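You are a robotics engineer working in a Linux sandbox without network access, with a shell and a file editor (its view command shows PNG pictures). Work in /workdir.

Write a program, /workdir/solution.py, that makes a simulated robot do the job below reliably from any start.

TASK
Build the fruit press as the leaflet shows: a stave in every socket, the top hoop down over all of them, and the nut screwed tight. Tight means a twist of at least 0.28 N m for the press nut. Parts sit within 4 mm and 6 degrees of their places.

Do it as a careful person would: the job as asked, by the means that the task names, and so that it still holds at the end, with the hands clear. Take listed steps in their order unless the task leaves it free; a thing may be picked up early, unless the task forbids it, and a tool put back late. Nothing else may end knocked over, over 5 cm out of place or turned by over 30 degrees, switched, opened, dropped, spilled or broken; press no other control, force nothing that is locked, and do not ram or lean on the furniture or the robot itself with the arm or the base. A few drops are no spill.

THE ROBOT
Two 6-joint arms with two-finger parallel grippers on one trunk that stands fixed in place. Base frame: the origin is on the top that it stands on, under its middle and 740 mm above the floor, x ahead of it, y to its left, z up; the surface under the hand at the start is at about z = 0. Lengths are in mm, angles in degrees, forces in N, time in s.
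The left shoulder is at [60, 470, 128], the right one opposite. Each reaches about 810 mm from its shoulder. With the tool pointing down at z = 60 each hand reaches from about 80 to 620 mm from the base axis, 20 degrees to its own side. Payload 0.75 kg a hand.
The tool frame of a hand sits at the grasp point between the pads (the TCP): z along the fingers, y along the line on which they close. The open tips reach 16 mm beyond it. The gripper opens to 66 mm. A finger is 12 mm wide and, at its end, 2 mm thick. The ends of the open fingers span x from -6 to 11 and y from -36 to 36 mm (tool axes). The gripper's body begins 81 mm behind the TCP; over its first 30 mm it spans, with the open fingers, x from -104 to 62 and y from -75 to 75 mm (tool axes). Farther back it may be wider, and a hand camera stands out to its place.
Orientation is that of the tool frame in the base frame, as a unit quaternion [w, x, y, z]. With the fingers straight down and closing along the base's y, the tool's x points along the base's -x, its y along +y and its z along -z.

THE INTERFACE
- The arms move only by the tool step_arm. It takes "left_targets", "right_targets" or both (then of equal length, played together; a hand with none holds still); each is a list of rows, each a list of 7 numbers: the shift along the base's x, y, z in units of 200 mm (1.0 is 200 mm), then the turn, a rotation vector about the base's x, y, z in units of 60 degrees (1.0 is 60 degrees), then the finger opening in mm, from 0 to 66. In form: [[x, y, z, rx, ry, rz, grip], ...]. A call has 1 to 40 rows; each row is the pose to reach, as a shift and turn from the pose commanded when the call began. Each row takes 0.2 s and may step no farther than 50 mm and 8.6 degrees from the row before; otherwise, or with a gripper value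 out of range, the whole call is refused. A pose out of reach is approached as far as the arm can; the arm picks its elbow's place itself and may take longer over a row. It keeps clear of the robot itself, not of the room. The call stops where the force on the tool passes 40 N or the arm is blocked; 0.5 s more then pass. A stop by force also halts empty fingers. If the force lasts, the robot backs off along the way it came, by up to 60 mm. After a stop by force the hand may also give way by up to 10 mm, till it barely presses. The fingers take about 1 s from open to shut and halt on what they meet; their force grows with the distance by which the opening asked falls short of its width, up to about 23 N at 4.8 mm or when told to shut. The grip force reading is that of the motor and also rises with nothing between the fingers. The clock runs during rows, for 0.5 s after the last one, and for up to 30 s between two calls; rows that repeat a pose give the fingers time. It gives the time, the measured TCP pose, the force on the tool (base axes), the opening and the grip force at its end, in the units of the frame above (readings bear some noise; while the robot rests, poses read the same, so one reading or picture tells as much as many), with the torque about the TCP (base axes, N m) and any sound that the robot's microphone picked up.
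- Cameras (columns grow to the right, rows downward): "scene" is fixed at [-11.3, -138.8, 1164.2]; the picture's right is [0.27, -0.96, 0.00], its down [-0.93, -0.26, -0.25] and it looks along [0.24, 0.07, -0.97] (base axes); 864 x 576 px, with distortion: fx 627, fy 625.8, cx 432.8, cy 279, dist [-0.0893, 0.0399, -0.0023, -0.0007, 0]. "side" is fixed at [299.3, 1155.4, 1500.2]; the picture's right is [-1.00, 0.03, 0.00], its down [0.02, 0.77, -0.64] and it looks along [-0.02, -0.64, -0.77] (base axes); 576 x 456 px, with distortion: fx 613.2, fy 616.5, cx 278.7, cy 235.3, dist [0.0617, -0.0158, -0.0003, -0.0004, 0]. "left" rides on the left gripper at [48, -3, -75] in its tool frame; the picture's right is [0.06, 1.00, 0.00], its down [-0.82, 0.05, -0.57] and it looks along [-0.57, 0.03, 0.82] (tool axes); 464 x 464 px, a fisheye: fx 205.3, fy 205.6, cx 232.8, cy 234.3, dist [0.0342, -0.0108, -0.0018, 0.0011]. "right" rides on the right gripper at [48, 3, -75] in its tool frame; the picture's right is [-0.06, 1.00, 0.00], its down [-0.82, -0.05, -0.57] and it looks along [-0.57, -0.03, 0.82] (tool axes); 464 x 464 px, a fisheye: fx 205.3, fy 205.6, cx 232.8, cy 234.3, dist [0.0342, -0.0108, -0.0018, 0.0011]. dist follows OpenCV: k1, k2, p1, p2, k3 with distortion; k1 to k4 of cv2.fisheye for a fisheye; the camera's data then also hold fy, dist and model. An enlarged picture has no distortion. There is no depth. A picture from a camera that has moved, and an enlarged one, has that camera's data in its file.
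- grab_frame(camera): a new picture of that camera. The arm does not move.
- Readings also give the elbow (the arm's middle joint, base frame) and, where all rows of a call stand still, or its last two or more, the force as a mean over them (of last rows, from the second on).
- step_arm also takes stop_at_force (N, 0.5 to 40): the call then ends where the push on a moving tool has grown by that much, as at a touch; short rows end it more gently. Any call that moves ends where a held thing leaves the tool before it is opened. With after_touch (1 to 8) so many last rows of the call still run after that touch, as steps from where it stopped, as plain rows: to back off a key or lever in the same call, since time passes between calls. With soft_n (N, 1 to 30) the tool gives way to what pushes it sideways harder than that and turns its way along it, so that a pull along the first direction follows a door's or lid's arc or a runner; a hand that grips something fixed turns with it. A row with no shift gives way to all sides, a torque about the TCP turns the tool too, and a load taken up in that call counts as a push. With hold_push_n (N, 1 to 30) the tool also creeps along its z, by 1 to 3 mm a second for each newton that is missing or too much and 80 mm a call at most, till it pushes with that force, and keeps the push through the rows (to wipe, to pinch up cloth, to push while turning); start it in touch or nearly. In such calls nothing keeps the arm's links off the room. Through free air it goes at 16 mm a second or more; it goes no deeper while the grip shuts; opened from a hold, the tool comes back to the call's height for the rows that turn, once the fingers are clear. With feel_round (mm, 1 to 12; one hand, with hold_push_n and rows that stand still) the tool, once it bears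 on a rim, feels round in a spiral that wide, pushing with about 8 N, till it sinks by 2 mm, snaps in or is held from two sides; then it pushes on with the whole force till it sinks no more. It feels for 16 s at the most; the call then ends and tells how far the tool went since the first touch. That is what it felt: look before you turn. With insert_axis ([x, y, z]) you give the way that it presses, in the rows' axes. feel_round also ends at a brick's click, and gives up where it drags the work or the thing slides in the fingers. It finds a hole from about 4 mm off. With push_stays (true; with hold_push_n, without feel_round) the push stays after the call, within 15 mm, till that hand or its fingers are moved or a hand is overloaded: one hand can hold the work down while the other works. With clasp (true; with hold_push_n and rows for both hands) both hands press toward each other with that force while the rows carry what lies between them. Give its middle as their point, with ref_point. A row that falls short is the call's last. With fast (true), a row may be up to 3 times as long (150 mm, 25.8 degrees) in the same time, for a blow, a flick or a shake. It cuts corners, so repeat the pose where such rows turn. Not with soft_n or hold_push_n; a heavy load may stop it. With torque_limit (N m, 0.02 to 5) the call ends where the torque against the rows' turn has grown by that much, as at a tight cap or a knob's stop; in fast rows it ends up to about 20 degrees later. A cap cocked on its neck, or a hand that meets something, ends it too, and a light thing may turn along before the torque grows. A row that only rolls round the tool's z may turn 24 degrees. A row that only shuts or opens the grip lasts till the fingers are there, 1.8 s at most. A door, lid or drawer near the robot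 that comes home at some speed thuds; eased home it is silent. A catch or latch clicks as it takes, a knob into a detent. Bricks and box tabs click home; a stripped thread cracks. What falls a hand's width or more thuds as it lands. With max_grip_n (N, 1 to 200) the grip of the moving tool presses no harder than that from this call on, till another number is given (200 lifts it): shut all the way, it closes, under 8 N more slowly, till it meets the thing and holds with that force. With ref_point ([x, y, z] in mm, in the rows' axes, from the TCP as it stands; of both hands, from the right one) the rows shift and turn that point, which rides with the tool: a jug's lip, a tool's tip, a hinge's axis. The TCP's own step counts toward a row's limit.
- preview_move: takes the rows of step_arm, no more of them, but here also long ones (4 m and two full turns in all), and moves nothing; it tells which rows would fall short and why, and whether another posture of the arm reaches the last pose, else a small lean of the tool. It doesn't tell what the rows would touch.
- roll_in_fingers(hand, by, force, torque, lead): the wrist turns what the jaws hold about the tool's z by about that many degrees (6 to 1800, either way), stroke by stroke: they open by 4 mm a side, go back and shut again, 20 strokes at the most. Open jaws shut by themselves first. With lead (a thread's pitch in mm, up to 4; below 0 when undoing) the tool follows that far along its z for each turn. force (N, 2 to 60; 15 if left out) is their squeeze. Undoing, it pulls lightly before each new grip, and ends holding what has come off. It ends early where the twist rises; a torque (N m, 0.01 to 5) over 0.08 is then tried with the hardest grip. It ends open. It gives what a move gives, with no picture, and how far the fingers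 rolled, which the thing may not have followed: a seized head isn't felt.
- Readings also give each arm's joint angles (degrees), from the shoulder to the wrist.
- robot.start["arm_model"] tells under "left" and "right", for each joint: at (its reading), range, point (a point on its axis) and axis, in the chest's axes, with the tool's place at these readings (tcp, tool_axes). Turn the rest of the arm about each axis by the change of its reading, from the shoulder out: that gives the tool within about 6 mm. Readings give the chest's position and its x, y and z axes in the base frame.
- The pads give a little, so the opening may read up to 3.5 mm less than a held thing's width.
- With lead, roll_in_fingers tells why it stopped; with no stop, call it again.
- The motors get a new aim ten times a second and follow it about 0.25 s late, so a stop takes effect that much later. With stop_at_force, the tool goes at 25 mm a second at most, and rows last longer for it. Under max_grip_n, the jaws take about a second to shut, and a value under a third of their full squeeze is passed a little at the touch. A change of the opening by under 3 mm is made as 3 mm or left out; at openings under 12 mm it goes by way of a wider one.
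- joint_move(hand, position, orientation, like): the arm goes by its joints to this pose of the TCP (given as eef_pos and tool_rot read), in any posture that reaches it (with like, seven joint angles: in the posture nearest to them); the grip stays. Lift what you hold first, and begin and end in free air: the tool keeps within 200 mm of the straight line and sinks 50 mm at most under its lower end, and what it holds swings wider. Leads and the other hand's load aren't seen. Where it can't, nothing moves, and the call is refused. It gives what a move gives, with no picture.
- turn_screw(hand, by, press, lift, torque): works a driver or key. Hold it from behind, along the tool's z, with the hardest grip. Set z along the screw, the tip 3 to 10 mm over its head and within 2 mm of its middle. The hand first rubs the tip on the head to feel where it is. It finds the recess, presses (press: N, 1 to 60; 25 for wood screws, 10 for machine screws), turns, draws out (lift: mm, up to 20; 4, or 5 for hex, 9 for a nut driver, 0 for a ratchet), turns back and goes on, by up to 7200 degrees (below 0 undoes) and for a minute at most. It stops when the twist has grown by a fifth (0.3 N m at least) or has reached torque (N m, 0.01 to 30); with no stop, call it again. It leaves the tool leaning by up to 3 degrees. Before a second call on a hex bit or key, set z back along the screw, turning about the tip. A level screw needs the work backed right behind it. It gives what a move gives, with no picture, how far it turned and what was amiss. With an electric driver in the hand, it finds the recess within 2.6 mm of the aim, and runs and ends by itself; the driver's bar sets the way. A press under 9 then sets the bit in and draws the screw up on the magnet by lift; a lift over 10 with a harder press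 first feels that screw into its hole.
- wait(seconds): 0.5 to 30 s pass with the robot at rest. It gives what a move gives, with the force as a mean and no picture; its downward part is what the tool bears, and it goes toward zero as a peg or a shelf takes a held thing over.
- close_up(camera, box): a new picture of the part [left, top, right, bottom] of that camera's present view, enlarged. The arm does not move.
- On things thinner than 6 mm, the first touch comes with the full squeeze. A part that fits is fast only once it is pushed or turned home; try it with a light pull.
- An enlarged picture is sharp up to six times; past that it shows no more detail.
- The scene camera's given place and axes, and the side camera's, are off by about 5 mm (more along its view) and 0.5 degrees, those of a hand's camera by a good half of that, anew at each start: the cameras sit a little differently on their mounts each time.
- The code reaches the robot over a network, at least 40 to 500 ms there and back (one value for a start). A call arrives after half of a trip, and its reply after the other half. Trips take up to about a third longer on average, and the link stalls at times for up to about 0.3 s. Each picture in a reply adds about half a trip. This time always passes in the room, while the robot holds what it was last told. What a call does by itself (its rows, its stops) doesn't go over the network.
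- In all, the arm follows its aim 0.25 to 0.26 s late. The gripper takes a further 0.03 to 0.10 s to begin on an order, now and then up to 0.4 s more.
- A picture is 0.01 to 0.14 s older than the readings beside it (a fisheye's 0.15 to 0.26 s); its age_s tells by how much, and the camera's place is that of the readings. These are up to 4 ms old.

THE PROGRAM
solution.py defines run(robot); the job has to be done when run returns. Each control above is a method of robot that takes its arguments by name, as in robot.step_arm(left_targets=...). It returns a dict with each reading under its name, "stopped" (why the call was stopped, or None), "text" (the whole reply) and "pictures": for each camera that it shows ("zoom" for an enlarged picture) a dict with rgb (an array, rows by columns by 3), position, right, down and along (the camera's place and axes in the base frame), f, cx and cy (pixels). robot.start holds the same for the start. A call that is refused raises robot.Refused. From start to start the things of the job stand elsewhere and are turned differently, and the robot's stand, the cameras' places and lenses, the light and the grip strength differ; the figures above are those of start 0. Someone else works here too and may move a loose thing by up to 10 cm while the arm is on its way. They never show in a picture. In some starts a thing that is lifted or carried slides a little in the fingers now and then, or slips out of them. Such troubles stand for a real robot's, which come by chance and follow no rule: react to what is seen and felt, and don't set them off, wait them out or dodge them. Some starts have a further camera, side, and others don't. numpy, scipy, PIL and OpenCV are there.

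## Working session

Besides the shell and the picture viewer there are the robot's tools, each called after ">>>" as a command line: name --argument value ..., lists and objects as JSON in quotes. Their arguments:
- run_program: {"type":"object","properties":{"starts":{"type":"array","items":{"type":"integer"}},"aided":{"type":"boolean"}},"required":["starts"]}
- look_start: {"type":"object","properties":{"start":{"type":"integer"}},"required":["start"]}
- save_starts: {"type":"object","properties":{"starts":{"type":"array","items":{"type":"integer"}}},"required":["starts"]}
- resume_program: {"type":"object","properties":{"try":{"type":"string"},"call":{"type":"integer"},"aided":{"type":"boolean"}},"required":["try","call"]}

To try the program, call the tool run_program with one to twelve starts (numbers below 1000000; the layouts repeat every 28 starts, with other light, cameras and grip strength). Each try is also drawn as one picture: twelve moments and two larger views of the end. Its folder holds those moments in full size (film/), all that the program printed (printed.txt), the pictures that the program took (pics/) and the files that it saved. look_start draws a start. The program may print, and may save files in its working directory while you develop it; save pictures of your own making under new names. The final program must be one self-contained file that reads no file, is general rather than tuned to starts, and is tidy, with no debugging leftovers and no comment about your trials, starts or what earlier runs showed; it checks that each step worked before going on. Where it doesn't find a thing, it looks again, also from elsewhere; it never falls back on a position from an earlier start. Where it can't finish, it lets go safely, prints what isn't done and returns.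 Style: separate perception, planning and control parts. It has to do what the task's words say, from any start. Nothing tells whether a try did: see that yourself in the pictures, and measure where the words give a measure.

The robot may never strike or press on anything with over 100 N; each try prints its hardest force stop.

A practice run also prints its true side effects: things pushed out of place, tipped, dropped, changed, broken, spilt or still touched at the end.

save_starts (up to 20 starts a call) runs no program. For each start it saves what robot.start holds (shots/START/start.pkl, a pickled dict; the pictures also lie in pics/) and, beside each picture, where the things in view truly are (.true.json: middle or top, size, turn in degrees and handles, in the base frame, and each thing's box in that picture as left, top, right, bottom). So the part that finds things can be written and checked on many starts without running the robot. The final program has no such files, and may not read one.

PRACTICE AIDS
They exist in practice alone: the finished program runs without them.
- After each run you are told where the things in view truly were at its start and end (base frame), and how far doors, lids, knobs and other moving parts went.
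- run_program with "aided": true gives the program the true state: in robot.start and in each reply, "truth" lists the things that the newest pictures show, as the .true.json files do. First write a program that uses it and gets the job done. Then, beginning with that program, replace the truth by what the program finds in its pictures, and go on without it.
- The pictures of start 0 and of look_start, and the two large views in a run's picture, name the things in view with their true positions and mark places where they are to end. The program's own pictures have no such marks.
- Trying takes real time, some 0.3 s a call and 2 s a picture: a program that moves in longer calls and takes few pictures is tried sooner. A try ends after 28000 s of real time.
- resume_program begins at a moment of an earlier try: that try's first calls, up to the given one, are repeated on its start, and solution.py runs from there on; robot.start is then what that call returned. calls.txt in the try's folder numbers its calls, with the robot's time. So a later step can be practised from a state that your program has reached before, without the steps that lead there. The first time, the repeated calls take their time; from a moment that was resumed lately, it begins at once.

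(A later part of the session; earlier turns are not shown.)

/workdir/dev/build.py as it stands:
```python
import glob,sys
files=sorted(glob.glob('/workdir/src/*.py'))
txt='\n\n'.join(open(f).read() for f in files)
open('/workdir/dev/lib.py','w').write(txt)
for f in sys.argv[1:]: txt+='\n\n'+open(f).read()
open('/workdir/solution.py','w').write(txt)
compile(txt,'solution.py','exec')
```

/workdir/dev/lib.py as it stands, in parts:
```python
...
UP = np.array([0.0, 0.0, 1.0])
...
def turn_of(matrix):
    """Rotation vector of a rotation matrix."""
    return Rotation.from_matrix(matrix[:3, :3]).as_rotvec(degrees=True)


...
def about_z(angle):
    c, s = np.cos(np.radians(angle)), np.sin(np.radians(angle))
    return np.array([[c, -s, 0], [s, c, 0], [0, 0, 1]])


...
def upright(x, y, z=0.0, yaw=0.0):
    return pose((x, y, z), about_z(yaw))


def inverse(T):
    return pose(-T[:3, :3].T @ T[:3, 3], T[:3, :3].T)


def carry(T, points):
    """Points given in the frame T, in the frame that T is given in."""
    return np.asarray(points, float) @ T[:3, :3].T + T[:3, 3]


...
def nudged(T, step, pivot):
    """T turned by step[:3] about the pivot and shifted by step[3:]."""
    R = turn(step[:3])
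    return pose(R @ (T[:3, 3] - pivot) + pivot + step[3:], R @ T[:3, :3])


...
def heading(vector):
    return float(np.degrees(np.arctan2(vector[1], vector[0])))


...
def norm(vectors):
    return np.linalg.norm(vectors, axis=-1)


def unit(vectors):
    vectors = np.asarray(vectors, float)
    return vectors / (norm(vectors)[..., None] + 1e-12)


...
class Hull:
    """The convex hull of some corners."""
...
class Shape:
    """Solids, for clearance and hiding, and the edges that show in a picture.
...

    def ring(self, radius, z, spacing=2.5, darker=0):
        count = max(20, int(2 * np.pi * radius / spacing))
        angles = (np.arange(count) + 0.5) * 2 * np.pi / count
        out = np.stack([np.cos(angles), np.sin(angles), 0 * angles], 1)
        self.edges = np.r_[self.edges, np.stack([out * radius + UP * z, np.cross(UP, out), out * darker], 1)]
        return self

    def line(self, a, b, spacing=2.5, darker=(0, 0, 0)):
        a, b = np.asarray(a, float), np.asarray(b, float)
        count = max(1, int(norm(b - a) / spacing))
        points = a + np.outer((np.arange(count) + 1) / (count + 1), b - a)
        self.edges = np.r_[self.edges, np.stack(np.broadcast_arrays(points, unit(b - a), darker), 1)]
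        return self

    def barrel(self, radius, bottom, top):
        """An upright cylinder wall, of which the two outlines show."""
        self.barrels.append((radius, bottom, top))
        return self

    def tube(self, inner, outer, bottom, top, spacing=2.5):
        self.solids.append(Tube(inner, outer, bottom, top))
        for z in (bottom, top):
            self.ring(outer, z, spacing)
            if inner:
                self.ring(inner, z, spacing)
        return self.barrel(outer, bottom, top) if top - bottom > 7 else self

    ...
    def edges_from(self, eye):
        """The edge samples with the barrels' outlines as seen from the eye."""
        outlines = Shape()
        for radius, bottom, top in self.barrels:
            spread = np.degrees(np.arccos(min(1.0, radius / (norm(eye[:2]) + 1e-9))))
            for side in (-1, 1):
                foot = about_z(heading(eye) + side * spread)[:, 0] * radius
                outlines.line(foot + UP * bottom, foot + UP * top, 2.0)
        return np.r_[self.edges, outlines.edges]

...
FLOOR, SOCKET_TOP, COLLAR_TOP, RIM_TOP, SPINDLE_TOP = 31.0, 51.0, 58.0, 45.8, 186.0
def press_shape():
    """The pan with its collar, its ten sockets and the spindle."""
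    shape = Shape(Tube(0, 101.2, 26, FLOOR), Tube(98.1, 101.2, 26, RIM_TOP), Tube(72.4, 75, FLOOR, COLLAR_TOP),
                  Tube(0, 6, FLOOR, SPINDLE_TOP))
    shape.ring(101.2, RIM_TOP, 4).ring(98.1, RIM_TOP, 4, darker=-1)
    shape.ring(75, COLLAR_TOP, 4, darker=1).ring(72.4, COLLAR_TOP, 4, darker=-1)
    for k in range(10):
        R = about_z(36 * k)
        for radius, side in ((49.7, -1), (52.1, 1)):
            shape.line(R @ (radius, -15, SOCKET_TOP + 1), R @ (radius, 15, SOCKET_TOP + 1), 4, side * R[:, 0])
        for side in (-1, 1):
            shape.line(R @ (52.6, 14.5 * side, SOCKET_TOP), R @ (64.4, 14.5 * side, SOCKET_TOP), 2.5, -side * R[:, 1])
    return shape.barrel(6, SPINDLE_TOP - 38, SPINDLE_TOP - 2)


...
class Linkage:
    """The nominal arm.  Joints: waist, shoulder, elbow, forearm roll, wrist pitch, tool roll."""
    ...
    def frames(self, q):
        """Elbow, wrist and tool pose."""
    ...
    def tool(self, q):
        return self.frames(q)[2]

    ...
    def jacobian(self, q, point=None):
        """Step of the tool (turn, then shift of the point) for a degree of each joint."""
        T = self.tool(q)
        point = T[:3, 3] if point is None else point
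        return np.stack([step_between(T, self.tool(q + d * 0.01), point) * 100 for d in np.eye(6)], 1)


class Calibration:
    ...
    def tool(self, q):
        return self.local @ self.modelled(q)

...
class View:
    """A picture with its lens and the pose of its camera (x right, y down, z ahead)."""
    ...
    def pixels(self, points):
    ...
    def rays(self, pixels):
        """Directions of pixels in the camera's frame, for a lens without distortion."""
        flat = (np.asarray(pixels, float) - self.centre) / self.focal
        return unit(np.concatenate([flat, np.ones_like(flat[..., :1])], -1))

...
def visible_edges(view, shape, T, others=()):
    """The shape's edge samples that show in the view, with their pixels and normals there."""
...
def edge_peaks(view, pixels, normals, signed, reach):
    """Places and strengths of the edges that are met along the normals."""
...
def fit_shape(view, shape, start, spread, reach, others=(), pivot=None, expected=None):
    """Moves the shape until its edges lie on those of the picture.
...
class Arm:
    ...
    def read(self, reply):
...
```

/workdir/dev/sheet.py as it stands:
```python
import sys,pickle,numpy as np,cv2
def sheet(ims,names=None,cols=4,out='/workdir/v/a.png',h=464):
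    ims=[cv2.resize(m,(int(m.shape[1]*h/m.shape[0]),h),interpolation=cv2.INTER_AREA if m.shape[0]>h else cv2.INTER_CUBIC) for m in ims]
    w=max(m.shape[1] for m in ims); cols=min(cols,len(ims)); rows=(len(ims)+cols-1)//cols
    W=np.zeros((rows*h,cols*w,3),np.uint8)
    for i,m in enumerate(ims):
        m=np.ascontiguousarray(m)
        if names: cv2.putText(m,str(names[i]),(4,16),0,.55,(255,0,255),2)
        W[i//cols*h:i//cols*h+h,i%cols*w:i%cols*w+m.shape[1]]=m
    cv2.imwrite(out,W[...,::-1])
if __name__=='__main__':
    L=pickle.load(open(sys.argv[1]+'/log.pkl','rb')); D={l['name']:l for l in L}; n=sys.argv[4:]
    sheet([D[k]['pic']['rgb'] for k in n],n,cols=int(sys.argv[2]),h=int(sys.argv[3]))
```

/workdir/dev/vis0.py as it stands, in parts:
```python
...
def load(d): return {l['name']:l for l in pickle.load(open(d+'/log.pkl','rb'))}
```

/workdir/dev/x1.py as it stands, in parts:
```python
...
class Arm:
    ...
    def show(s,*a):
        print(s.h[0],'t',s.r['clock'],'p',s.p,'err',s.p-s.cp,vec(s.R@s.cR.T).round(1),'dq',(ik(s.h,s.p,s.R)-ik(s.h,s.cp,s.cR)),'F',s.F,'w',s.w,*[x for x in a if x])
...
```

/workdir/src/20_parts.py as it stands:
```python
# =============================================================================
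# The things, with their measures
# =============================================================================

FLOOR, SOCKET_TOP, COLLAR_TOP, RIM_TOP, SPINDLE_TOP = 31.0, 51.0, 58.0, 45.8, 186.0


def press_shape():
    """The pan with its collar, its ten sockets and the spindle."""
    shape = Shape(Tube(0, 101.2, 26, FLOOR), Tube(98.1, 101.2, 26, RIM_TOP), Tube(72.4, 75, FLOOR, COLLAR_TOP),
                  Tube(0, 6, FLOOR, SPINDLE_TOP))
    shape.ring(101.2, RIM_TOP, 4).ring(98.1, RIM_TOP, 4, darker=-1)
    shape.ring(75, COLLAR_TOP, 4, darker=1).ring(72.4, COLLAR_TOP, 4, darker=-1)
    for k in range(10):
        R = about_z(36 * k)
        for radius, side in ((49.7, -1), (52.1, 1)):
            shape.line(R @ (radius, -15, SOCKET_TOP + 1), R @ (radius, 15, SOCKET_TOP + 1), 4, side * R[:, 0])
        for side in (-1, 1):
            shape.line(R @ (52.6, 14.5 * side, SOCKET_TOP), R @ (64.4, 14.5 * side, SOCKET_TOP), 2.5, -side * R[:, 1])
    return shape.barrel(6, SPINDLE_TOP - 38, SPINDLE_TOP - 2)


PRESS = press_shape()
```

```bash
cd /workdir && python3 dev/sheet.py runs/009_start0 2 576 S0 S1 S2 && python3 - <<'EOF'
import pickle,numpy as np
np.set_printoptions(precision=2,suppress=True,linewidth=200)
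D=pickle.load(open('runs/009_start0/servo.pkl','rb'))
pu=D[0][2]
for i,(tag,t,u,q,f,m) in enumerate(D[:45]):
    print('%-5s %5.1f'%(tag,t),'du',u-pu,'e',q-u,'q',q.round(0) if tag=='big' else ''); pu=u
EOF
```

```text
start   0.0 du [0. 0. 0. 0. 0. 0.] e [-0.01  0.08 -0.08  0.01  0.11  0.03] q 
wait    1.8 du [0. 0. 0. 0. 0. 0.] e [-0.03  0.1  -0.12  0.01  0.13 -0.04] q 
wait    7.7 du [0. 0. 0. 0. 0. 0.] e [-0.05  0.11 -0.12 -0.02  0.15 -0.05] q 
jm      9.2 du [ -5.94  -1.57   2.81  -0.   -11.49  26.25] e [ 0.2   1.73 -0.03  0.02  0.48 -0.49] q 
wait   10.7 du [0. 0. 0. 0. 0. 0.] e [ 0.14  1.71  0.03  0.04  0.46 -0.37] q 
wait   12.6 du [0. 0. 0. 0. 0. 0.] e [ 0.12  1.66  0.07  0.04  0.43 -0.37] q 
wait   15.7 du [0. 0. 0. 0. 0. 0.] e [ 0.09  1.56  0.18  0.02  0.36 -0.38] q 
big    18.2 du [  5.58  33.03 -21.06  -2.3  -40.18  37.63] e [-0.04  0.22  0.69 -0.1   0.42  0.07] q [-27.  20.  71.  -2.  52.  38.]
wait   19.8 du [0. 0. 0. 0. 0. 0.] e [-0.03  0.28  0.58 -0.13  0.41  0.07] q 
wait   21.8 du [0. 0. 0. 0. 0. 0.] e [-0.04  0.27  0.6  -0.1   0.34  0.07] q 
wait   24.8 du [0. 0. 0. 0. 0. 0.] e [-0.02  0.35  0.47 -0.12  0.34  0.15] q 
wait   29.7 du [0. 0. 0. 0. 0. 0.] e [ 0.02  0.44  0.35 -0.11  0.31  0.16] q 
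mid    31.1 du [-1.5  2.8 -1.5 -1.5  1.5  1.5] e [-0.01  0.29  0.3   0.27  0.52 -0.34] q 
mid    32.5 du [-1.5 -2.8  1.5  1.5  1.5  1.5] e [ 0.19  2.93 -0.6  -0.12  0.51 -0.04] q 
big    34.9 du [-10.65  -0.44  -6.69  -0.61  21.46  32.56] e [ 0.09  2.97  0.07  0.07  0.08 -0.22] q [-40.  23.  63.  -3.  76.  73.]
wait   36.3 du [0. 0. 0. 0. 0. 0.] e [ 0.07  2.91  0.01  0.09  0.12 -0.22] q 
mid    37.8 du [ 1.5 -2.8  1.5 -1.5 -1.5  1.5] e [-0.4   2.76 -0.61  0.5   0.97 -0.5 ] q 
mid    39.2 du [-1.5 -2.8 -1.5 -1.5 -1.5  1.5] e [ 0.21  2.66  0.18  0.11  0.66 -0.28] q 
big    42.6 du [47.39  5.95 -4.35 20.   13.18 -8.32] e [-0.01 -0.27  1.33 -0.22 -0.82  0.21] q [ 7. 20. 60. 14. 86. 68.]
wait   44.1 du [0. 0. 0. 0. 0. 0.] e [-0.   -0.26  1.41 -0.22 -0.82  0.21] q 
mid    45.4 du [-1.5  2.8 -1.5 -1.5 -1.5  1.5] e [ 0.27 -0.09  1.43 -0.01 -0.02 -0.17] q 
mid    46.8 du [-1.5  2.8 -1.5  1.5  1.5  1.5] e [ 0.28  0.07  1.2  -0.3  -0.43 -0.25] q 
big    50.6 du [-66.14 -15.37  17.16  -3.52   3.12 -99.14] e [ 0.17  2.45 -0.14  0.04 -0.14  0.24] q [-62.  13.  73.  11.  90. -28.]
wait   52.0 du [0. 0. 0. 0. 0. 0.] e [ 0.11  2.33 -0.05  0.03 -0.13  0.16] q 
mid    53.3 du [-1.5  2.8  1.5 -1.5 -1.5  1.5] e [ 0.14  0.29 -0.23 -0.08  0.38 -0.08] q 
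mid    54.7 du [1.5 2.8 1.5 1.5 1.5 1.5] e [-0.09  0.    0.26 -0.26 -0.36 -0.16] q 
big    58.1 du [  8.12  -1.84  -4.93  -1.51 -27.19  86.94] e [-0.18  1.78  0.84  0.15  0.41 -0.16] q [-54.  16.  72.   9.  63.  62.]
wait   59.5 du [0. 0. 0. 0. 0. 0.] e [-0.15  1.76  0.77  0.12  0.35 -0.18] q 
mid    60.9 du [-1.5 -2.8 -1.5 -1.5 -1.5  1.5] e [ 0.21  2.36  1.3   0.11 -0.22 -0.39] q 
mid    62.4 du [ 1.5  2.8  1.5  1.5 -1.5 -1.5] e [ 0.01  0.25  0.45 -0.2  -0.09  0.42] q 
big    67.2 du [   9.47  -53.72   51.83  -15.61    7.24 -128.79] e [-0.58  1.19 -0.12  0.55  0.03 -0.48] q [-45. -39. 123.  -6.  67. -68.]
wait   68.7 du [0. 0. 0. 0. 0. 0.] e [-0.22  1.13 -0.04  0.07  0.03 -0.21] q 
wait   70.6 du [0. 0. 0. 0. 0. 0.] e [-0.22  1.11 -0.    0.07  0.05 -0.21] q 
wait   73.6 du [0. 0. 0. 0. 0. 0.] e [-0.17  1.05  0.01  0.04  0.13 -0.2 ] q 
wait   78.6 du [0. 0. 0. 0. 0. 0.] e [-0.16  0.98  0.07  0.05  0.14 -0.2 ] q 
mid    80.0 du [-1.5 -2.8  1.5  1.5  1.5  1.5] e [ 0.06  0.93  0.04 -0.01 -0.16 -0.08] q 
mid    81.4 du [ 1.5  2.8  1.5 -1.5 -1.5 -1.5] e [ 0.4  -0.06 -0.22 -0.18  0.71  0.91] q 
big    84.3 du [ 46.53  43.49 -45.83  19.12  23.67  32.42] e [-0.26 -0.22  1.31 -0.08 -0.39 -0.23] q [  2.   4.  81.  12.  90. -35.]
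wait   85.8 du [0. 0. 0. 0. 0. 0.] e [-0.18 -0.17  1.11 -0.08 -0.27 -0.12] q 
mid    87.2 du [ 1.5  2.8 -1.5  1.5 -1.5  1.5] e [-0.08 -0.05  0.88 -0.28  0.41 -0.02] q 
mid    88.5 du [-1.5 -2.8  1.5  1.5  1.5 -1.5] e [ 0.02  2.12 -0.02 -0.26  0.04  0.05] q 
big    91.5 du [ -4.76 -26.87  25.62 -21.07  -3.65  59.66] e [ 0.12  1.38 -0.18  0.29  0.4  -0.25] q [ -3. -22. 105.  -5.  87.  25.]
wait   93.1 du [0. 0. 0. 0. 0. 0.] e [ 0.11  1.35 -0.15  0.27  0.39 -0.19] q 
mid    94.5 du [-1.5  2.8  1.5 -1.5  1.5 -1.5] e [ 0.12 -0.05 -0.38  0.36  0.18  0.3 ] q 
mid    95.9 du [ 1.5 -2.8  1.5 -1.5  1.5 -1.5] e [-0.26  1.55 -0.33  0.36  0.06  0.21] q 
```

View /workdir/v/a.png

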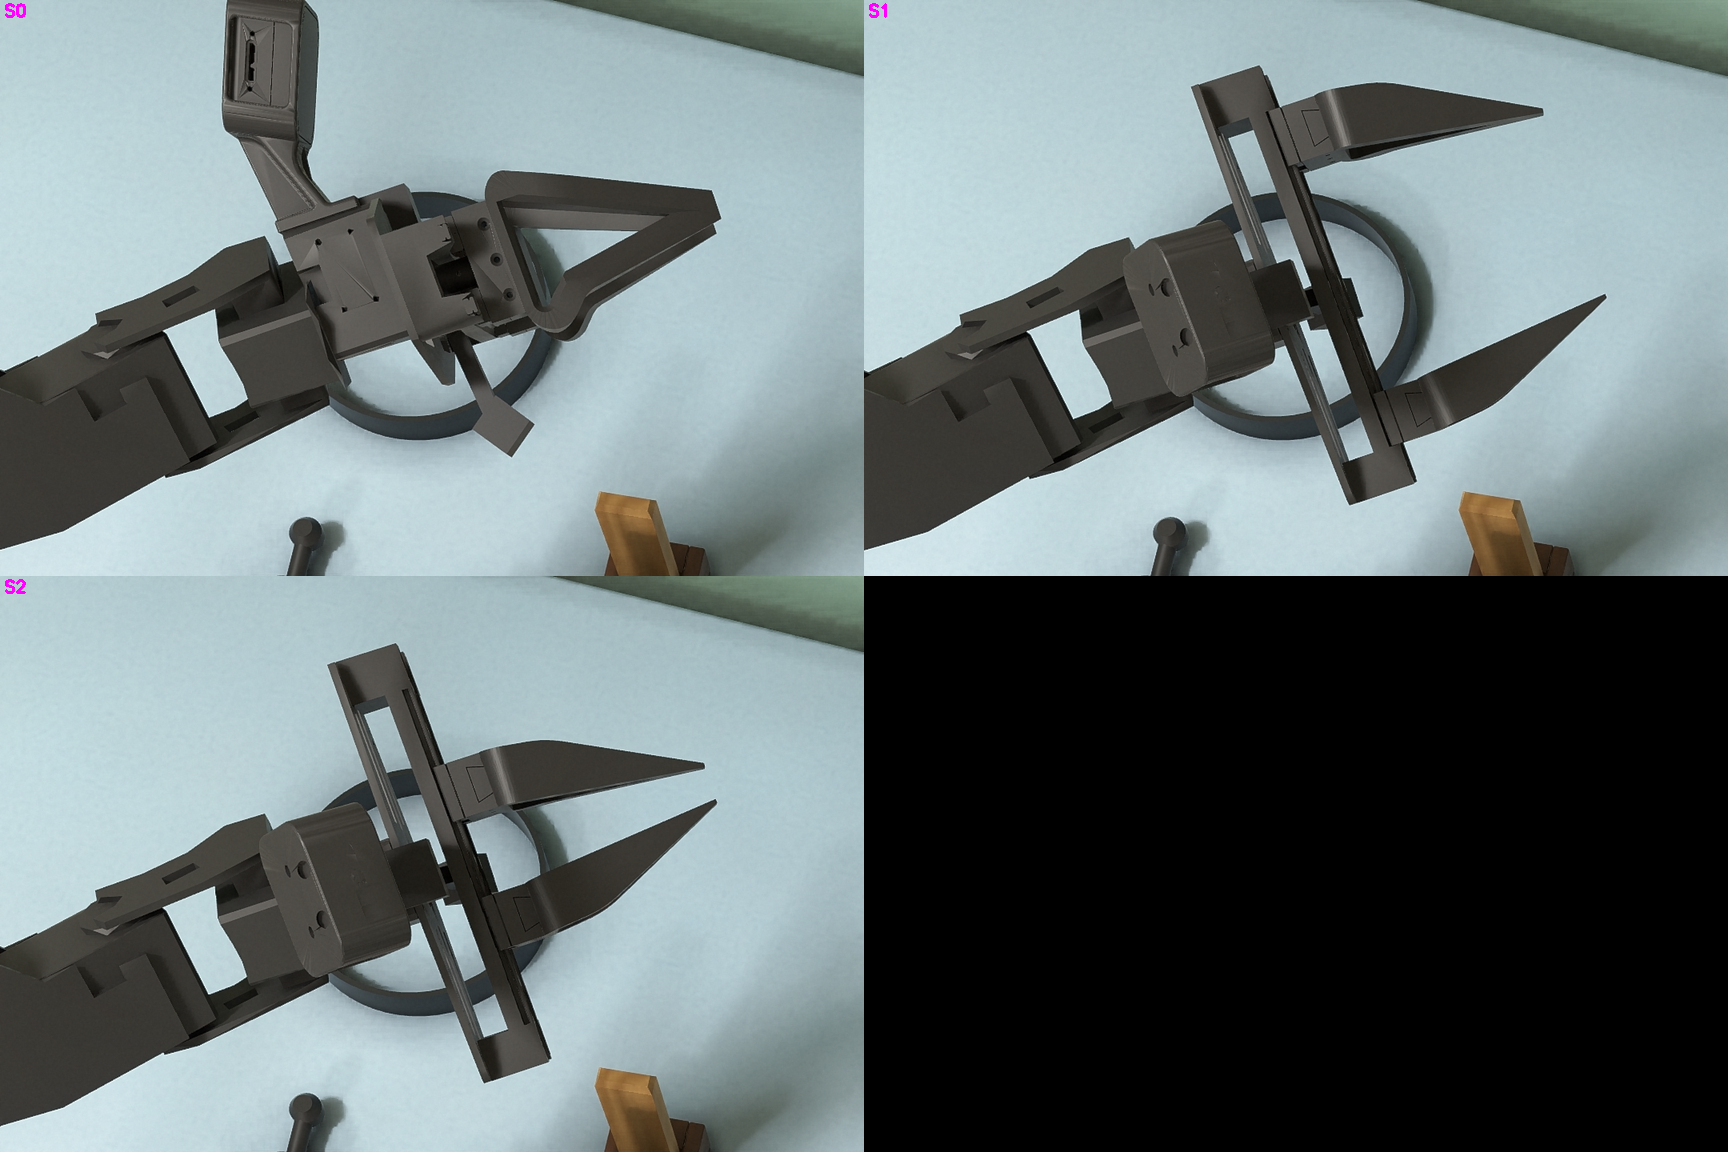

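```bash
cd /workdir && cat > dev/grip_rect.py <<'EOF'
import sys; sys.path.insert(0,'/workdir/dev')
from lib import *; from vis0 import load; from sheet import sheet
D=load('runs/009_start0'); lk=Linkage([60,470,128.1])
def rect(n,ax,level,flipcheck=None,tip=None):
    v=View(D[n]['pic']); q,w,_=D[n]['arms']['left']; T=lk.tool(q)
    print(n,w,carry(inverse(T),v.eye))
    s=4; zs=np.arange(-200,30,1/s); us=np.arange(-110,80,1/s) if ax==0 else np.arange(-85,85,1/s)
    return v,T,zs,us
# align by hand-picked tip pixels
def onplane(v,T,px,ax,level):
    d=inverse(T)[:3,:3]@v.camera[:3,:3]@v.rays(px); e=carry(inverse(T),v.eye); return e+d*(level-e[ax])/d[ax]
np.set_printoptions(precision=1,suppress=True)
v,T,_,_=rect('S1',1,0)
P={'tipA':(1543-864,114),'tipB':(1604-864,294),'tipAo':(1542-864,108.5),'railA':(1258-864,66),'railB':(1416-864,482),'railAb':(1192-864,85),'railBb':(1350-864,503),
 'fA_in1':(1352-864,147),'fA_in0':(1297-864,167),'fA_out0':(1280-864,107),'fA_out1':(1330-864,89),'fA_out2':(1375-864,83),'fA_out3':(1410-864,87),'fA_inmid':(1420-864,143),
 'fB_in0':(1374-864,393),'fB_in1':(1430-864,376),'fB_out0':(1391-864,444),'fB_out1':(1450-864,427),'fB_out2':(1500-864,404),'d405a':(1218-864,222),'d405b':(1272-864,362),'d405c':(1126-864,255),'d405d':(1175-864,395)}
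Q={k:onplane(v,T,p,0,0 if not k.startswith('d405') else -100*1) for k,p in P.items()}
o=(Q['tipA']+Q['tipB'])/2; ey=unit(Q['tipA']-Q['tipB']); print(norm(Q['tipA']-Q['tipB']))
ey=unit(Q['railA']-Q['railB']); ez=np.cross([1,0,0],ey); ez*=np.sign(ez[2])
for k in Q: print(k,np.array([(Q[k]-o)@ey,(Q[k]-o)@ez+16]))
v,T,_,_=rect('S0',0,0); sy=np.sign(carry(inverse(T),v.eye)[1])
P={'tip-':(711,191,34),'tip+':(720,218,34),'top1':(505,170,52),'top2':(487,183,52),'bot1':(587,309,52),'bot2':(565,333,52),'bot3':(535,318,52),'rail1':(441,216,74),'rail2':(382,236,74),'rail3':(418,338,74),'rail4':(476,318,74),
 'fin1':(405,184,20),'fin2':(452,385,20),'cam1':(534,424,8),'cam2':(513,457,8),'cam3':(472,428,8),'cam4':(495,396,8),'stalk':(455,350,3),'d1':(300,150,21),'d2':(319,10,21),'d3':(226,130,21),'m1':(360,197,15),'m2':(276,220,15),'m3':(330,205,8),'m4':(335,360,20),'base1':(452,212,45),'base2':(497,337,45)}
Q={k:onplane(v,T,p[:2],1,sy*p[2]) for k,p in P.items()}
o=(Q['tip-']+Q['tip+'])/2; ex=unit(Q['rail3']-Q['rail2']); print(ex); ez=np.cross(ex,[0,1,0]); 
for k in Q: print(k,np.array([(Q[k]-o)@ex+3.4,(Q[k]-o)@ez+16]))
EOF
python3 dev/grip_rect.py
```

```text
S1 66.1 [-937.5   -2.5  -62.7]
65.72713849395444
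tipA [32.9 16.1]
tipB [-32.9  15.9]
tipAo [34.7 16.4]
railA [ 77.7 -74. ]
railB [-74.4 -74. ]
railAb [ 78.6 -98. ]
railBb [-73.7 -99.7]
fA_in1 [ 42.8 -52.9]
fA_in0 [ 42.3 -73.8]
fA_out0 [ 62.8 -71.9]
fA_out1 [ 63.2 -53. ]
fA_out2 [ 60.4 -37.3]
fA_out3 [ 55.5 -26. ]
fA_inmid [ 36.8 -29.4]
fB_in0 [-39.4 -76.8]
fB_in1 [-40.2 -55.3]
fB_out0 [-58.5 -77.7]
fB_out1 [-59.7 -54.9]
fB_out2 [-57.8 -34.5]
d405a [  29.6 -103.1]
d405b [ -15.9 -103.4]
d405c [  29. -134.]
d405d [ -15.8 -136.5]
S0 66.1 [  12.1 -937.4  -64.3]
[ 1.  0. -0.]
tip- [-1.3 15.9]
tip+ [ 8.1 16.1]
top1 [-26.3 -51.1]
top2 [-24.  -58.3]
bot1 [ 24.3 -39.4]
bot2 [ 29.8 -49.2]
bot3 [ 22.2 -57.4]
rail1 [-17.3 -76.5]
rail2 [-16.5 -97. ]
rail3 [ 17.3 -97. ]
rail4 [ 16.6 -76.5]
fin1 [-32.8 -85.1]
fin2 [ 36.  -92.8]
cam1 [ 57.8 -69.6]
cam2 [ 66.8 -80.8]
cam3 [ 52.7 -91.5]
cam4 [ 44.3 -79.7]
stalk [ 25.  -88.1]
d1 [ -52.8 -115.4]
d2 [-93.5 -93.3]
d3 [ -65.5 -136.8]
m1 [ -33.2 -101.6]
m2 [ -33.7 -131.8]
m3 [ -33.8 -112.7]
m4 [  16.4 -128.9]
base1 [-18.6 -72.7]
base2 [ 24.6 -72. ]
```

```bash
cd /workdir && python3 - <<'EOF'
import pickle,numpy as np
import matplotlib
EOF
cat > dev/plot.py <<'EOF'
import numpy as np,cv2
def plot(series,out='/workdir/v/a.png',W=1500,H=220,cols=1):
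    """series: list of panels, each a list of (x,y,colour,'line'|'dot')"""
    ims=[]
    for P in series:
        im=np.full((H,W,3),255,np.uint8); X=np.concatenate([np.asarray(p[0],float) for p in P]); Y=np.concatenate([np.asarray(p[1],float) for p in P])
        x0,x1,y0,y1=X.min(),X.max(),Y.min(),Y.max(); f=lambda x,y:(int(45+(x-x0)/(x1-x0+1e-9)*(W-55)),int(H-15-(y-y0)/(y1-y0+1e-9)*(H-25)))
        for t in np.linspace(y0,y1,5): cv2.line(im,f(x0,t),f(x1,t),(225,225,225)); cv2.putText(im,'%.2f'%t,(0,f(x0,t)[1]+4),0,.38,(0,0,0))
        for t in np.linspace(x0,x1,5): cv2.putText(im,'%.1f'%t,(f(t,y0)[0]-15,H-2),0,.38,(0,0,0))
        for x,y,c,k in P:
            pts=[f(a,b) for a,b in zip(x,y)]
            if k=='line': cv2.polylines(im,[np.array(pts)],False,c,1,cv2.LINE_AA)
            for p in pts: cv2.circle(im,p,2,c,-1)
        ims.append(im)
    while len(ims)%cols: ims.append(ims[0]*0+255)
    cv2.imwrite(out,np.vstack([np.hstack(ims[i:i+cols]) for i in range(0,len(ims),cols)]))
EOF
python3 - <<'EOF'
import sys; sys.path.insert(0,'/workdir/dev')
import pickle,numpy as np; from plot import plot
D=pickle.load(open('/workdir/runs/009_start0/servo.pkl','rb'))
i0=[i for i,d in enumerate(D) if d[0]=='small'][0]-2
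S=D[i0:]; t=np.array([d[1] for d in S]); U=np.array([d[2] for d in S]); Q=np.array([d[3] for d in S])
plot([[(t,U[:,j]-U[0,j],(255,0,0),'line'),(t,Q[:,j]-U[0,j],(0,0,255),'line')] for j in range(6)],H=170)
EOF
```

```text
Traceback (most recent call last):
  File "<stdin>", line 2, in <module>
ModuleNotFoundError: No module named 'matplotlib'
```

View /workdir/v/a.png

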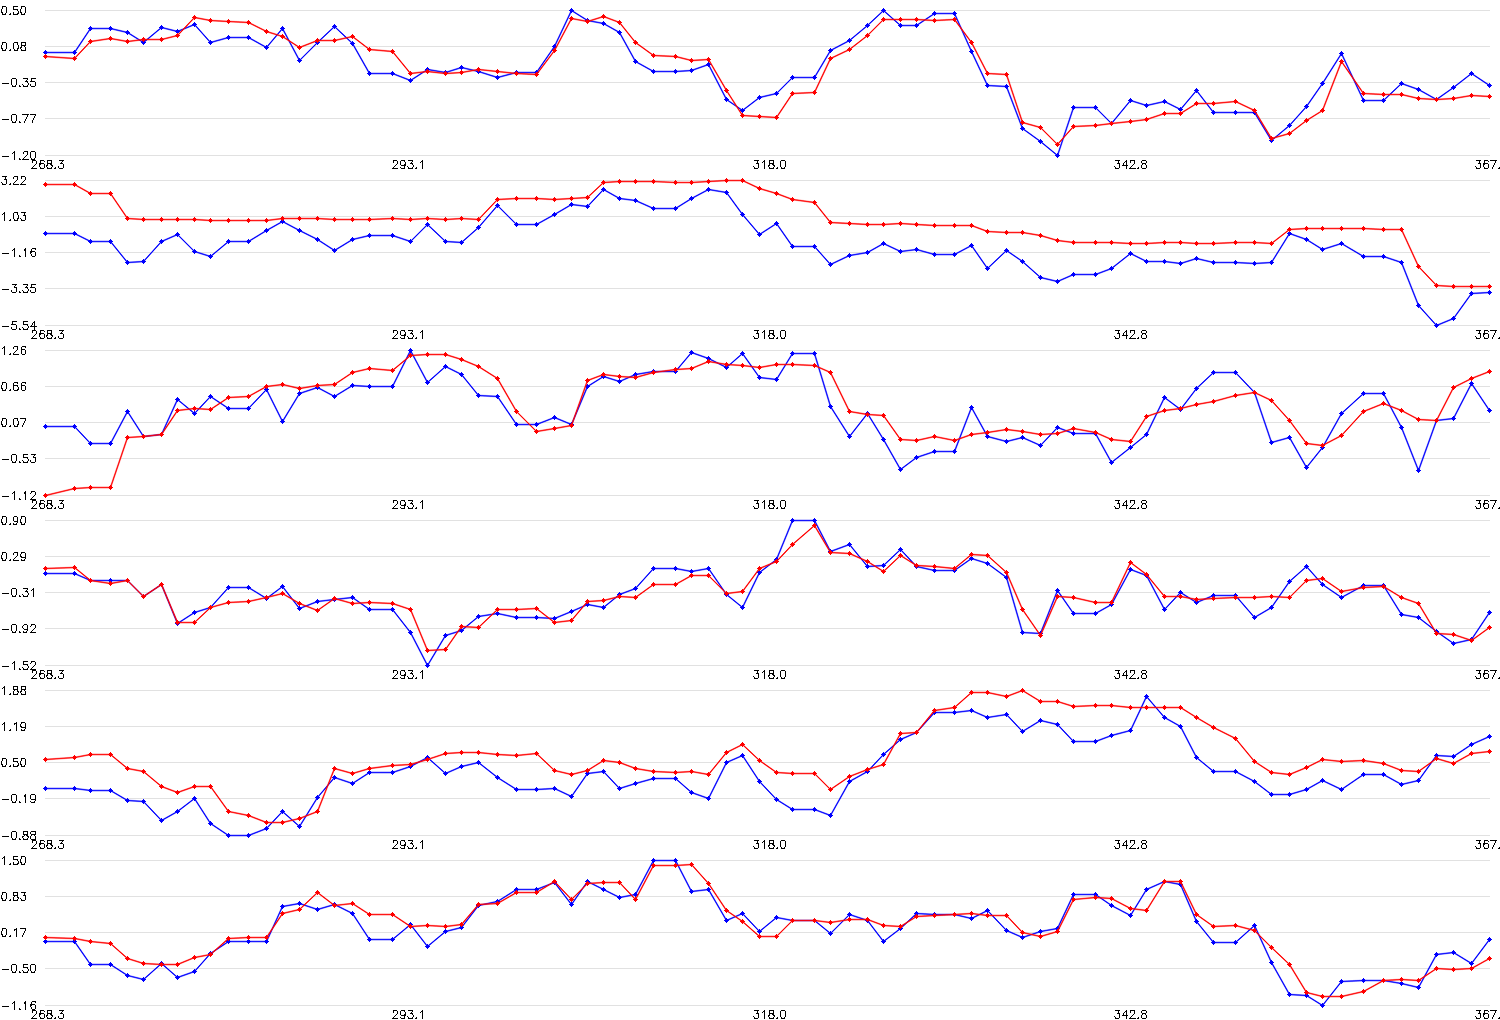

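```bash
cd /workdir && cat > dev/servo_fit.py <<'EOF'
import sys; sys.path.insert(0,'/workdir/dev')
import pickle,numpy as np; from plot import plot
from lib import *
np.set_printoptions(precision=2,suppress=True,linewidth=200)
D=pickle.load(open('/workdir/runs/009_start0/servo.pkl','rb'))
lk=Linkage([60,470,128.1])
R=[]
for a,b in zip(D,D[1:]):
    if b[0] in('big','mid'): R.append((b[3],b[3]-b[2],np.sign(b[3]-a[3]),np.abs(b[3]-a[3]),b[0]=='big'))
q,e,s,m,big=[np.array(x) for x in zip(*R)]
def loads(q):
    up,fo=np.sin(np.radians([q[1]+11.3,q[1]+q[2]])); el,wr,T=lk.frames(q); J=lk.jacobian(q,T[:3,3]-100*T[:3,2])
    return up,fo,-J[5]/ (np.pi/180*100)
LD=[loads(x) for x in q]; up=np.array([l[0] for l in LD]); fo=np.array([l[1] for l in LD]); H=np.array([l[2] for l in LD])
P=[]
for j in range(6):
    g=H[:,j]; k=(m[:,j]>.5)
    A=np.stack([g*0+1,g,-s[:,j],-s[:,j]*np.abs(g)],1)
    if j==2: A=np.c_[A,s[:,1]]
    x=np.linalg.lstsq(A[k],e[k,j],rcond=None)[0]; r=(e[:,j]-A@x)
    print(j,x,'rms big %.2f mid %.2f'%(r[k&big].std(),r[k&~big].std()))
    gg=g if j else q[:,0]
    P.append([(gg[k&(s[:,j]>0)],e[k&(s[:,j]>0),j],(255,0,0),'dot'),(gg[k&(s[:,j]<0)],e[k&(s[:,j]<0),j],(0,0,255),'dot')])
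plot(P,W=500,H=300,cols=3)
EOF
python3 dev/build.py; python3 dev/servo_fit.py
```

```text
0 [-3.27e-02  3.90e+08  1.48e-01 -2.86e+09] rms big 0.18 mid 0.18
1 [-0.35  0.37  0.27  0.2 ] rms big 0.29 mid 0.21
2 [-0.08  0.1   1.29 -0.27  0.1 ] rms big 0.46 mid 0.38
3 [0.03 0.61 0.1  0.19] rms big 0.14 mid 0.18
4 [ 0.1   0.37  0.29 -0.22] rms big 0.31 mid 0.28
5 [ 1.21e-02 -3.80e+09  2.63e-01 -1.67e+10] rms big 0.25 mid 0.22
```

View /workdir/v/a.png

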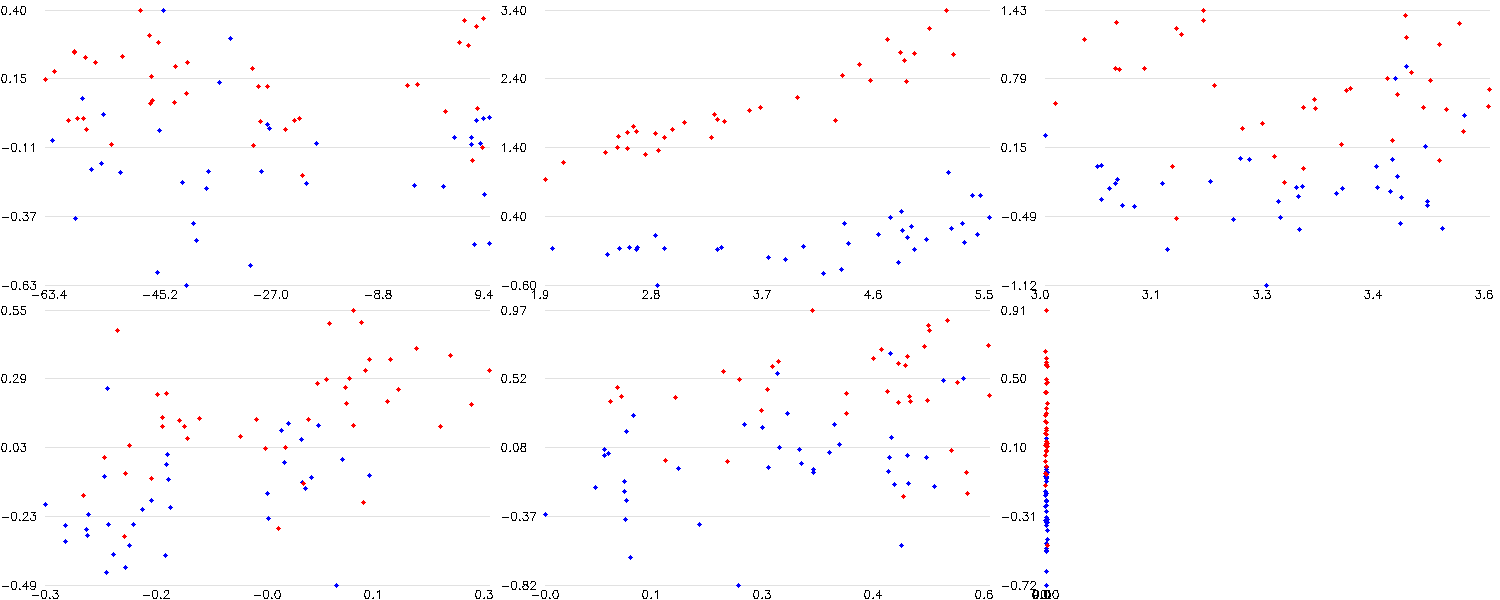

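```bash
cd /workdir
python3 - <<'EOF'
s=open('/workdir/src/10_geometry.py').read()
s=s.replace('''    def barrel(self, radius, bottom, top):
        """An upright cylinder wall, of which the two outlines show."""
        self.barrels.append((radius, bottom, top))
        return self
''','''    def barrel(self, radius, a, b):
        """A cylinder wall round the line from a to b, of which the two outlines show."""
        self.barrels.append((radius, np.asarray(a, float), np.asarray(b, float)))
        return self
''')
s=s.replace("return self.barrel(outer, bottom, top) if top - bottom > 7 else self","return self.barrel(outer, UP * bottom, UP * top) if top - bottom > 7 else self")
s=s.replace('''        for radius, bottom, top in self.barrels:
            spread = np.degrees(np.arccos(min(1.0, radius / (norm(eye[:2]) + 1e-9))))
            for side in (-1, 1):
                foot = about_z(heading(eye) + side * spread)[:, 0] * radius
                outlines.line(foot + UP * bottom, foot + UP * top, 2.0)
''','''        for radius, a, b in self.barrels:
            axis = unit(b - a)
            toward = eye - a - axis * ((eye - a) @ axis)
            share = radius / (norm(toward) + 1e-9)
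            for side in (-1, 1) if share < 1 else ():
                out = unit(toward) * share + np.cross(axis, unit(toward)) * side * np.sqrt(1 - share ** 2)
                outlines.line(a + out * radius, b + out * radius, 2.0)
''')
s=s.replace('''    def ring(self, radius, z, spacing=2.5, darker=0):''','''    def ring(self, radius, z, spacing=2.5, darker=0, x=0.0):''')
s=s.replace("np.stack([out * radius + UP * z, np.cross(UP, out), out * darker], 1)","np.stack([out * radius + (x, 0, z), np.cross(UP, out), out * darker], 1)")
open('/workdir/src/10_geometry.py','w').write(s)
s=open('/workdir/src/20_parts.py').read()
s=s.replace("shape.barrel(6, SPINDLE_TOP - 38, SPINDLE_TOP - 2)","shape.barrel(6, UP * (SPINDLE_TOP - 38), UP * (SPINDLE_TOP - 2))")
open('/workdir/src/20_parts.py','w').write(s)
EOF
python3 dev/build.py
cat > dev/fitgeo.py <<'EOF'
import sys; sys.path.insert(0,'/workdir/dev')
import lib; from lib import *; from vis0 import load; from sheet import sheet
np.set_printoptions(precision=2,suppress=True,linewidth=200)
def overlay(view,items,scale=2,gamma=1.0,others=()):
    im=(255*(view.image/255)**gamma).astype(np.uint8); im=cv2.resize(im,None,fx=scale,fy=scale,interpolation=cv2.INTER_CUBIC)
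    for shape,T in items:
        _,px,_=visible_edges(view,shape,T,others)
        for p in px: cv2.circle(im,tuple(int(round(c*16)) for c in (p+.5)*scale-.5),16,(0,255,0),-1,cv2.LINE_AA,4)
    return im
def onz(v,px,z):
    d=v.camera[:3,:3]@v.rays(px); return v.eye+d*(z-v.eye[2])/d[2]
def fitparams(make,p0,views,poses,free,reaches=(12,8,5,3,2,2),common=False,psig=3.0):
    p=dict(p0)
    for reach in reaches:
        sh=make(**p); A=[];b=[];W=[]; n=len(free)+6*len(views)
        for k,(v,T) in enumerate(zip(views,poses)):
            eye=carry(inverse(T),v.eye); E=sh.edges_from(eye); ed,px,nr=visible_edges(v,sh,T)
            idx=[int(np.argmin(norm(E[:,0]-e[0]))) for e in ed]
            pl,st=edge_peaks(v,px,nr,ed[:,2].any(1),reach)
            best=(np.sqrt(st)*np.exp(-.5*(pl/(.7*reach))**2)).argmax(1); r=np.arange(len(ed)); m=pl[r,best]; s=st[r,best]
            J=np.zeros((len(ed),n))
            for i,f in enumerate(free):
                for d in (1e-3,-1e-3):
                    E2=make(**{**p,f:p[f]+d}).edges_from(eye)
                    if len(E2)==len(E): break
                J[:,i]=((v.pixels(carry(T,E2[idx,0]))-px)*nr).sum(1)/d
            for i in range(6): J[:,len(free)+6*k+i]=((v.pixels(carry(nudged(T,np.eye(6)[i]*1e-3,T[:3,3]),ed[:,0]))-px)*nr).sum(1)*1e3
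            A.append(J); b.append(m); W.append(np.minimum(s/.08,1))
        A,b,W=map(np.concatenate,(A,b,W)); x=np.zeros(n)
        pr=np.diag(np.r_[[1/psig**2]*len(free),np.tile([.3,.3,.1,.01,.01,.01],len(views))])
        for it in range(6):
            w=W/(1+((b-A@x)/(reach*.4))**2)**2; H=A.T@(A*w[:,None])+pr; x=np.linalg.solve(H,A.T@(w*b))
        for i,f in enumerate(free): p[f]+=x[i]
        poses=[nudged(T,x[len(free)+6*k:][:6],T[:3,3]) for k,T in enumerate(poses)]
    print({k:round(float(v),2) for k,v in p.items()},'sd',np.sqrt(np.diag(np.linalg.inv(H)))[:len(free)]*.4,'agree %.2f'%((np.abs(b-A@x)<1)&(W>.3)).mean())
    for T in poses: print('   ',T[:3,3],turn_of(T))
    return p,poses
EOF
cat > dev/fit1.py <<'EOF'
from fitgeo import *
D=load('/workdir/runs/007_start0')
def disc(ri,ro,t,rh,h): return Shape().tube(ri,ro,0,t,2).tube(ri,rh,t,h,1.5)
def ring(ri,ro,h): return Shape().tube(ri,ro,0,h,2)
def nut(ri,ro,h,rr,zr,xk,rk,zk1,rt,zt,zk0):
    s=Shape().tube(ri,ro,0,h,1.5)
    for d in(-1,1):
        s.barrel(rr,(d*(ro+1),0,zr),(d*(xk-rk-1),0,zr)).ring(rk,zk1,2,x=d*xk).ring(rt,zt,2,x=d*xk).ring(rk,zk0,2,x=d*xk)
        a=np.linspace(0,2*np.pi,16,endpoint=False)
        s.solids.append(Hull([(d*xk+r*np.cos(t),r*np.sin(t),z) for t in a for r,z in((rk,zk0),(rk,zk1),(rt,zt))]))
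    return s
J={'washer':(ring,dict(ri=6.8,ro=20,h=9),['ri','h'],[(1168-928,285),(1628-1392,270)],9),
 'strainer':(disc,dict(ri=6.8,ro=46,t=3,rh=14,h=15),['ri','t','rh','h'],[(252,268),(694-464,256)],15),
 'plate':(disc,dict(ri=6.8,ro=45,t=12,rh=21,h=25),['ri','t','rh','h'],[(246,735-464),(686-464,726-464)],25),
 'top':(ring,dict(ri=48,ro=70,h=19),['ri','h'],[(1168-928,258),(1620-1392,250)],19),
 'lower':(ring,dict(ri=65.5,ro=68.5,h=20),['ri','h'],[(238,740-464),(694-464,745-464)],20),
 'nut':(nut,dict(ri=6.5,ro=16,h=30,rr=5,zr=17,xk=45,rk=8.5,zk1=21,rt=5,zt=26,zk0=14),['ri','h','rr','zr','xk','rk','zk1','rt','zt','zk0'],[(292,309),(747-464,305)],30)}
ims=[]
for n in sys.argv[1:]:
    mk,p,free,px,h=J[n]; V=[View(D['%s%dz'%(n,k)]['pic']) for k in(0,1)]; P=[]
    for v,u in zip(V,px):
        c=onz(v,u,h); yaw=0
        if n=='nut': yaw=heading(onz(v,(251,130) if not P else (700-464,188),26)-c)
        T=upright(c[0],c[1],0,yaw); P.append(fit_shape(v,mk(**p),T,[2,2,2,6,6,10],16).pose)
    p,P=fitparams(mk,p,V,P,free,(8,5,3,2,2))
    print('   baseline seen %.2f read %.2f'%(norm(carry(inverse(P[0]),V[0].eye)-carry(inverse(P[1]),V[1].eye)),norm(V[0].eye-V[1].eye)))
    ims+=[overlay(v,[(mk(**p),T)],2,.6) for v,T in zip(V,P)]
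sheet(ims,None,4,h=464 if len(ims)>2 else 800)
EOF
cd dev && python3 fit1.py washer strainer plate top lower nut
```

```text
{'ri': 7.1, 'ro': 20.0, 'h': 9.44} sd [0.02 0.05] agree 0.97
    [ 77.16 185.67 -11.4 ] [-2.28 -1.02  0.04]
    [ 75.06 182.76  -2.8 ] [-1.55 -2.17 -0.01]
   baseline seen 111.70 read 103.08
{'ri': 6.71, 'ro': 46.0, 't': 2.94, 'rh': 14.03, 'h': 14.99} sd [0.02 0.04 0.01 0.05] agree 0.89
    [ 203.47 -312.13   -5.89] [0.99 1.17 0.  ]
    [ 207.48 -312.26   -6.21] [ 1.33  1.52 -0.02]
   baseline seen 101.88 read 99.82
{'ri': 7.09, 'ro': 45.0, 't': 12.63, 'rh': 20.96, 'h': 26.19} sd [0.02 0.1  0.01 0.09] agree 0.57
    [ 129.02 -105.24   -7.05] [ 0.35  1.44 -0.01]
    [ 134.27 -115.44    0.52] [-0.94  1.14 -0.04]
   baseline seen 105.37 read 105.50
{'ri': 47.98, 'ro': 70.0, 'h': 14.95} sd [0.04 0.09] agree 0.37
    [ 376.91 -405.72   -9.22] [  1.4  -19.35  -0.06]
    [ 373.25 -412.47   -1.36] [ 3.73 -2.3  -0.  ]
   baseline seen 158.38 read 103.39
{'ri': 65.34, 'ro': 68.5, 'h': 19.83} sd [0.02 0.04] agree 0.57
    [564.15 356.17  -1.54] [ 0.04 10.1   0.2 ]
    [569.4  353.99   6.61] [ 1.18 -2.47  0.  ]
   baseline seen 68.42 read 99.21
{'ri': 6.42, 'ro': 16.0, 'h': 27.09, 'rr': 4.77, 'zr': 15.17, 'xk': 44.46, 'rk': 9.15, 'zk1': 16.78, 'rt': 5.78, 'zt': 22.44, 'zk0': 13.75} sd [0.02 0.12 0.02 0.17 0.04 0.02 0.13 0.03 0.12 0.22] agree 0.67
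    [391.56 366.28  -6.6 ] [   9.3     1.21 -179.43]
    [387.58 364.52   0.22] [   4.39    1.36 -176.29]
   baseline seen 106.03 read 95.87
```

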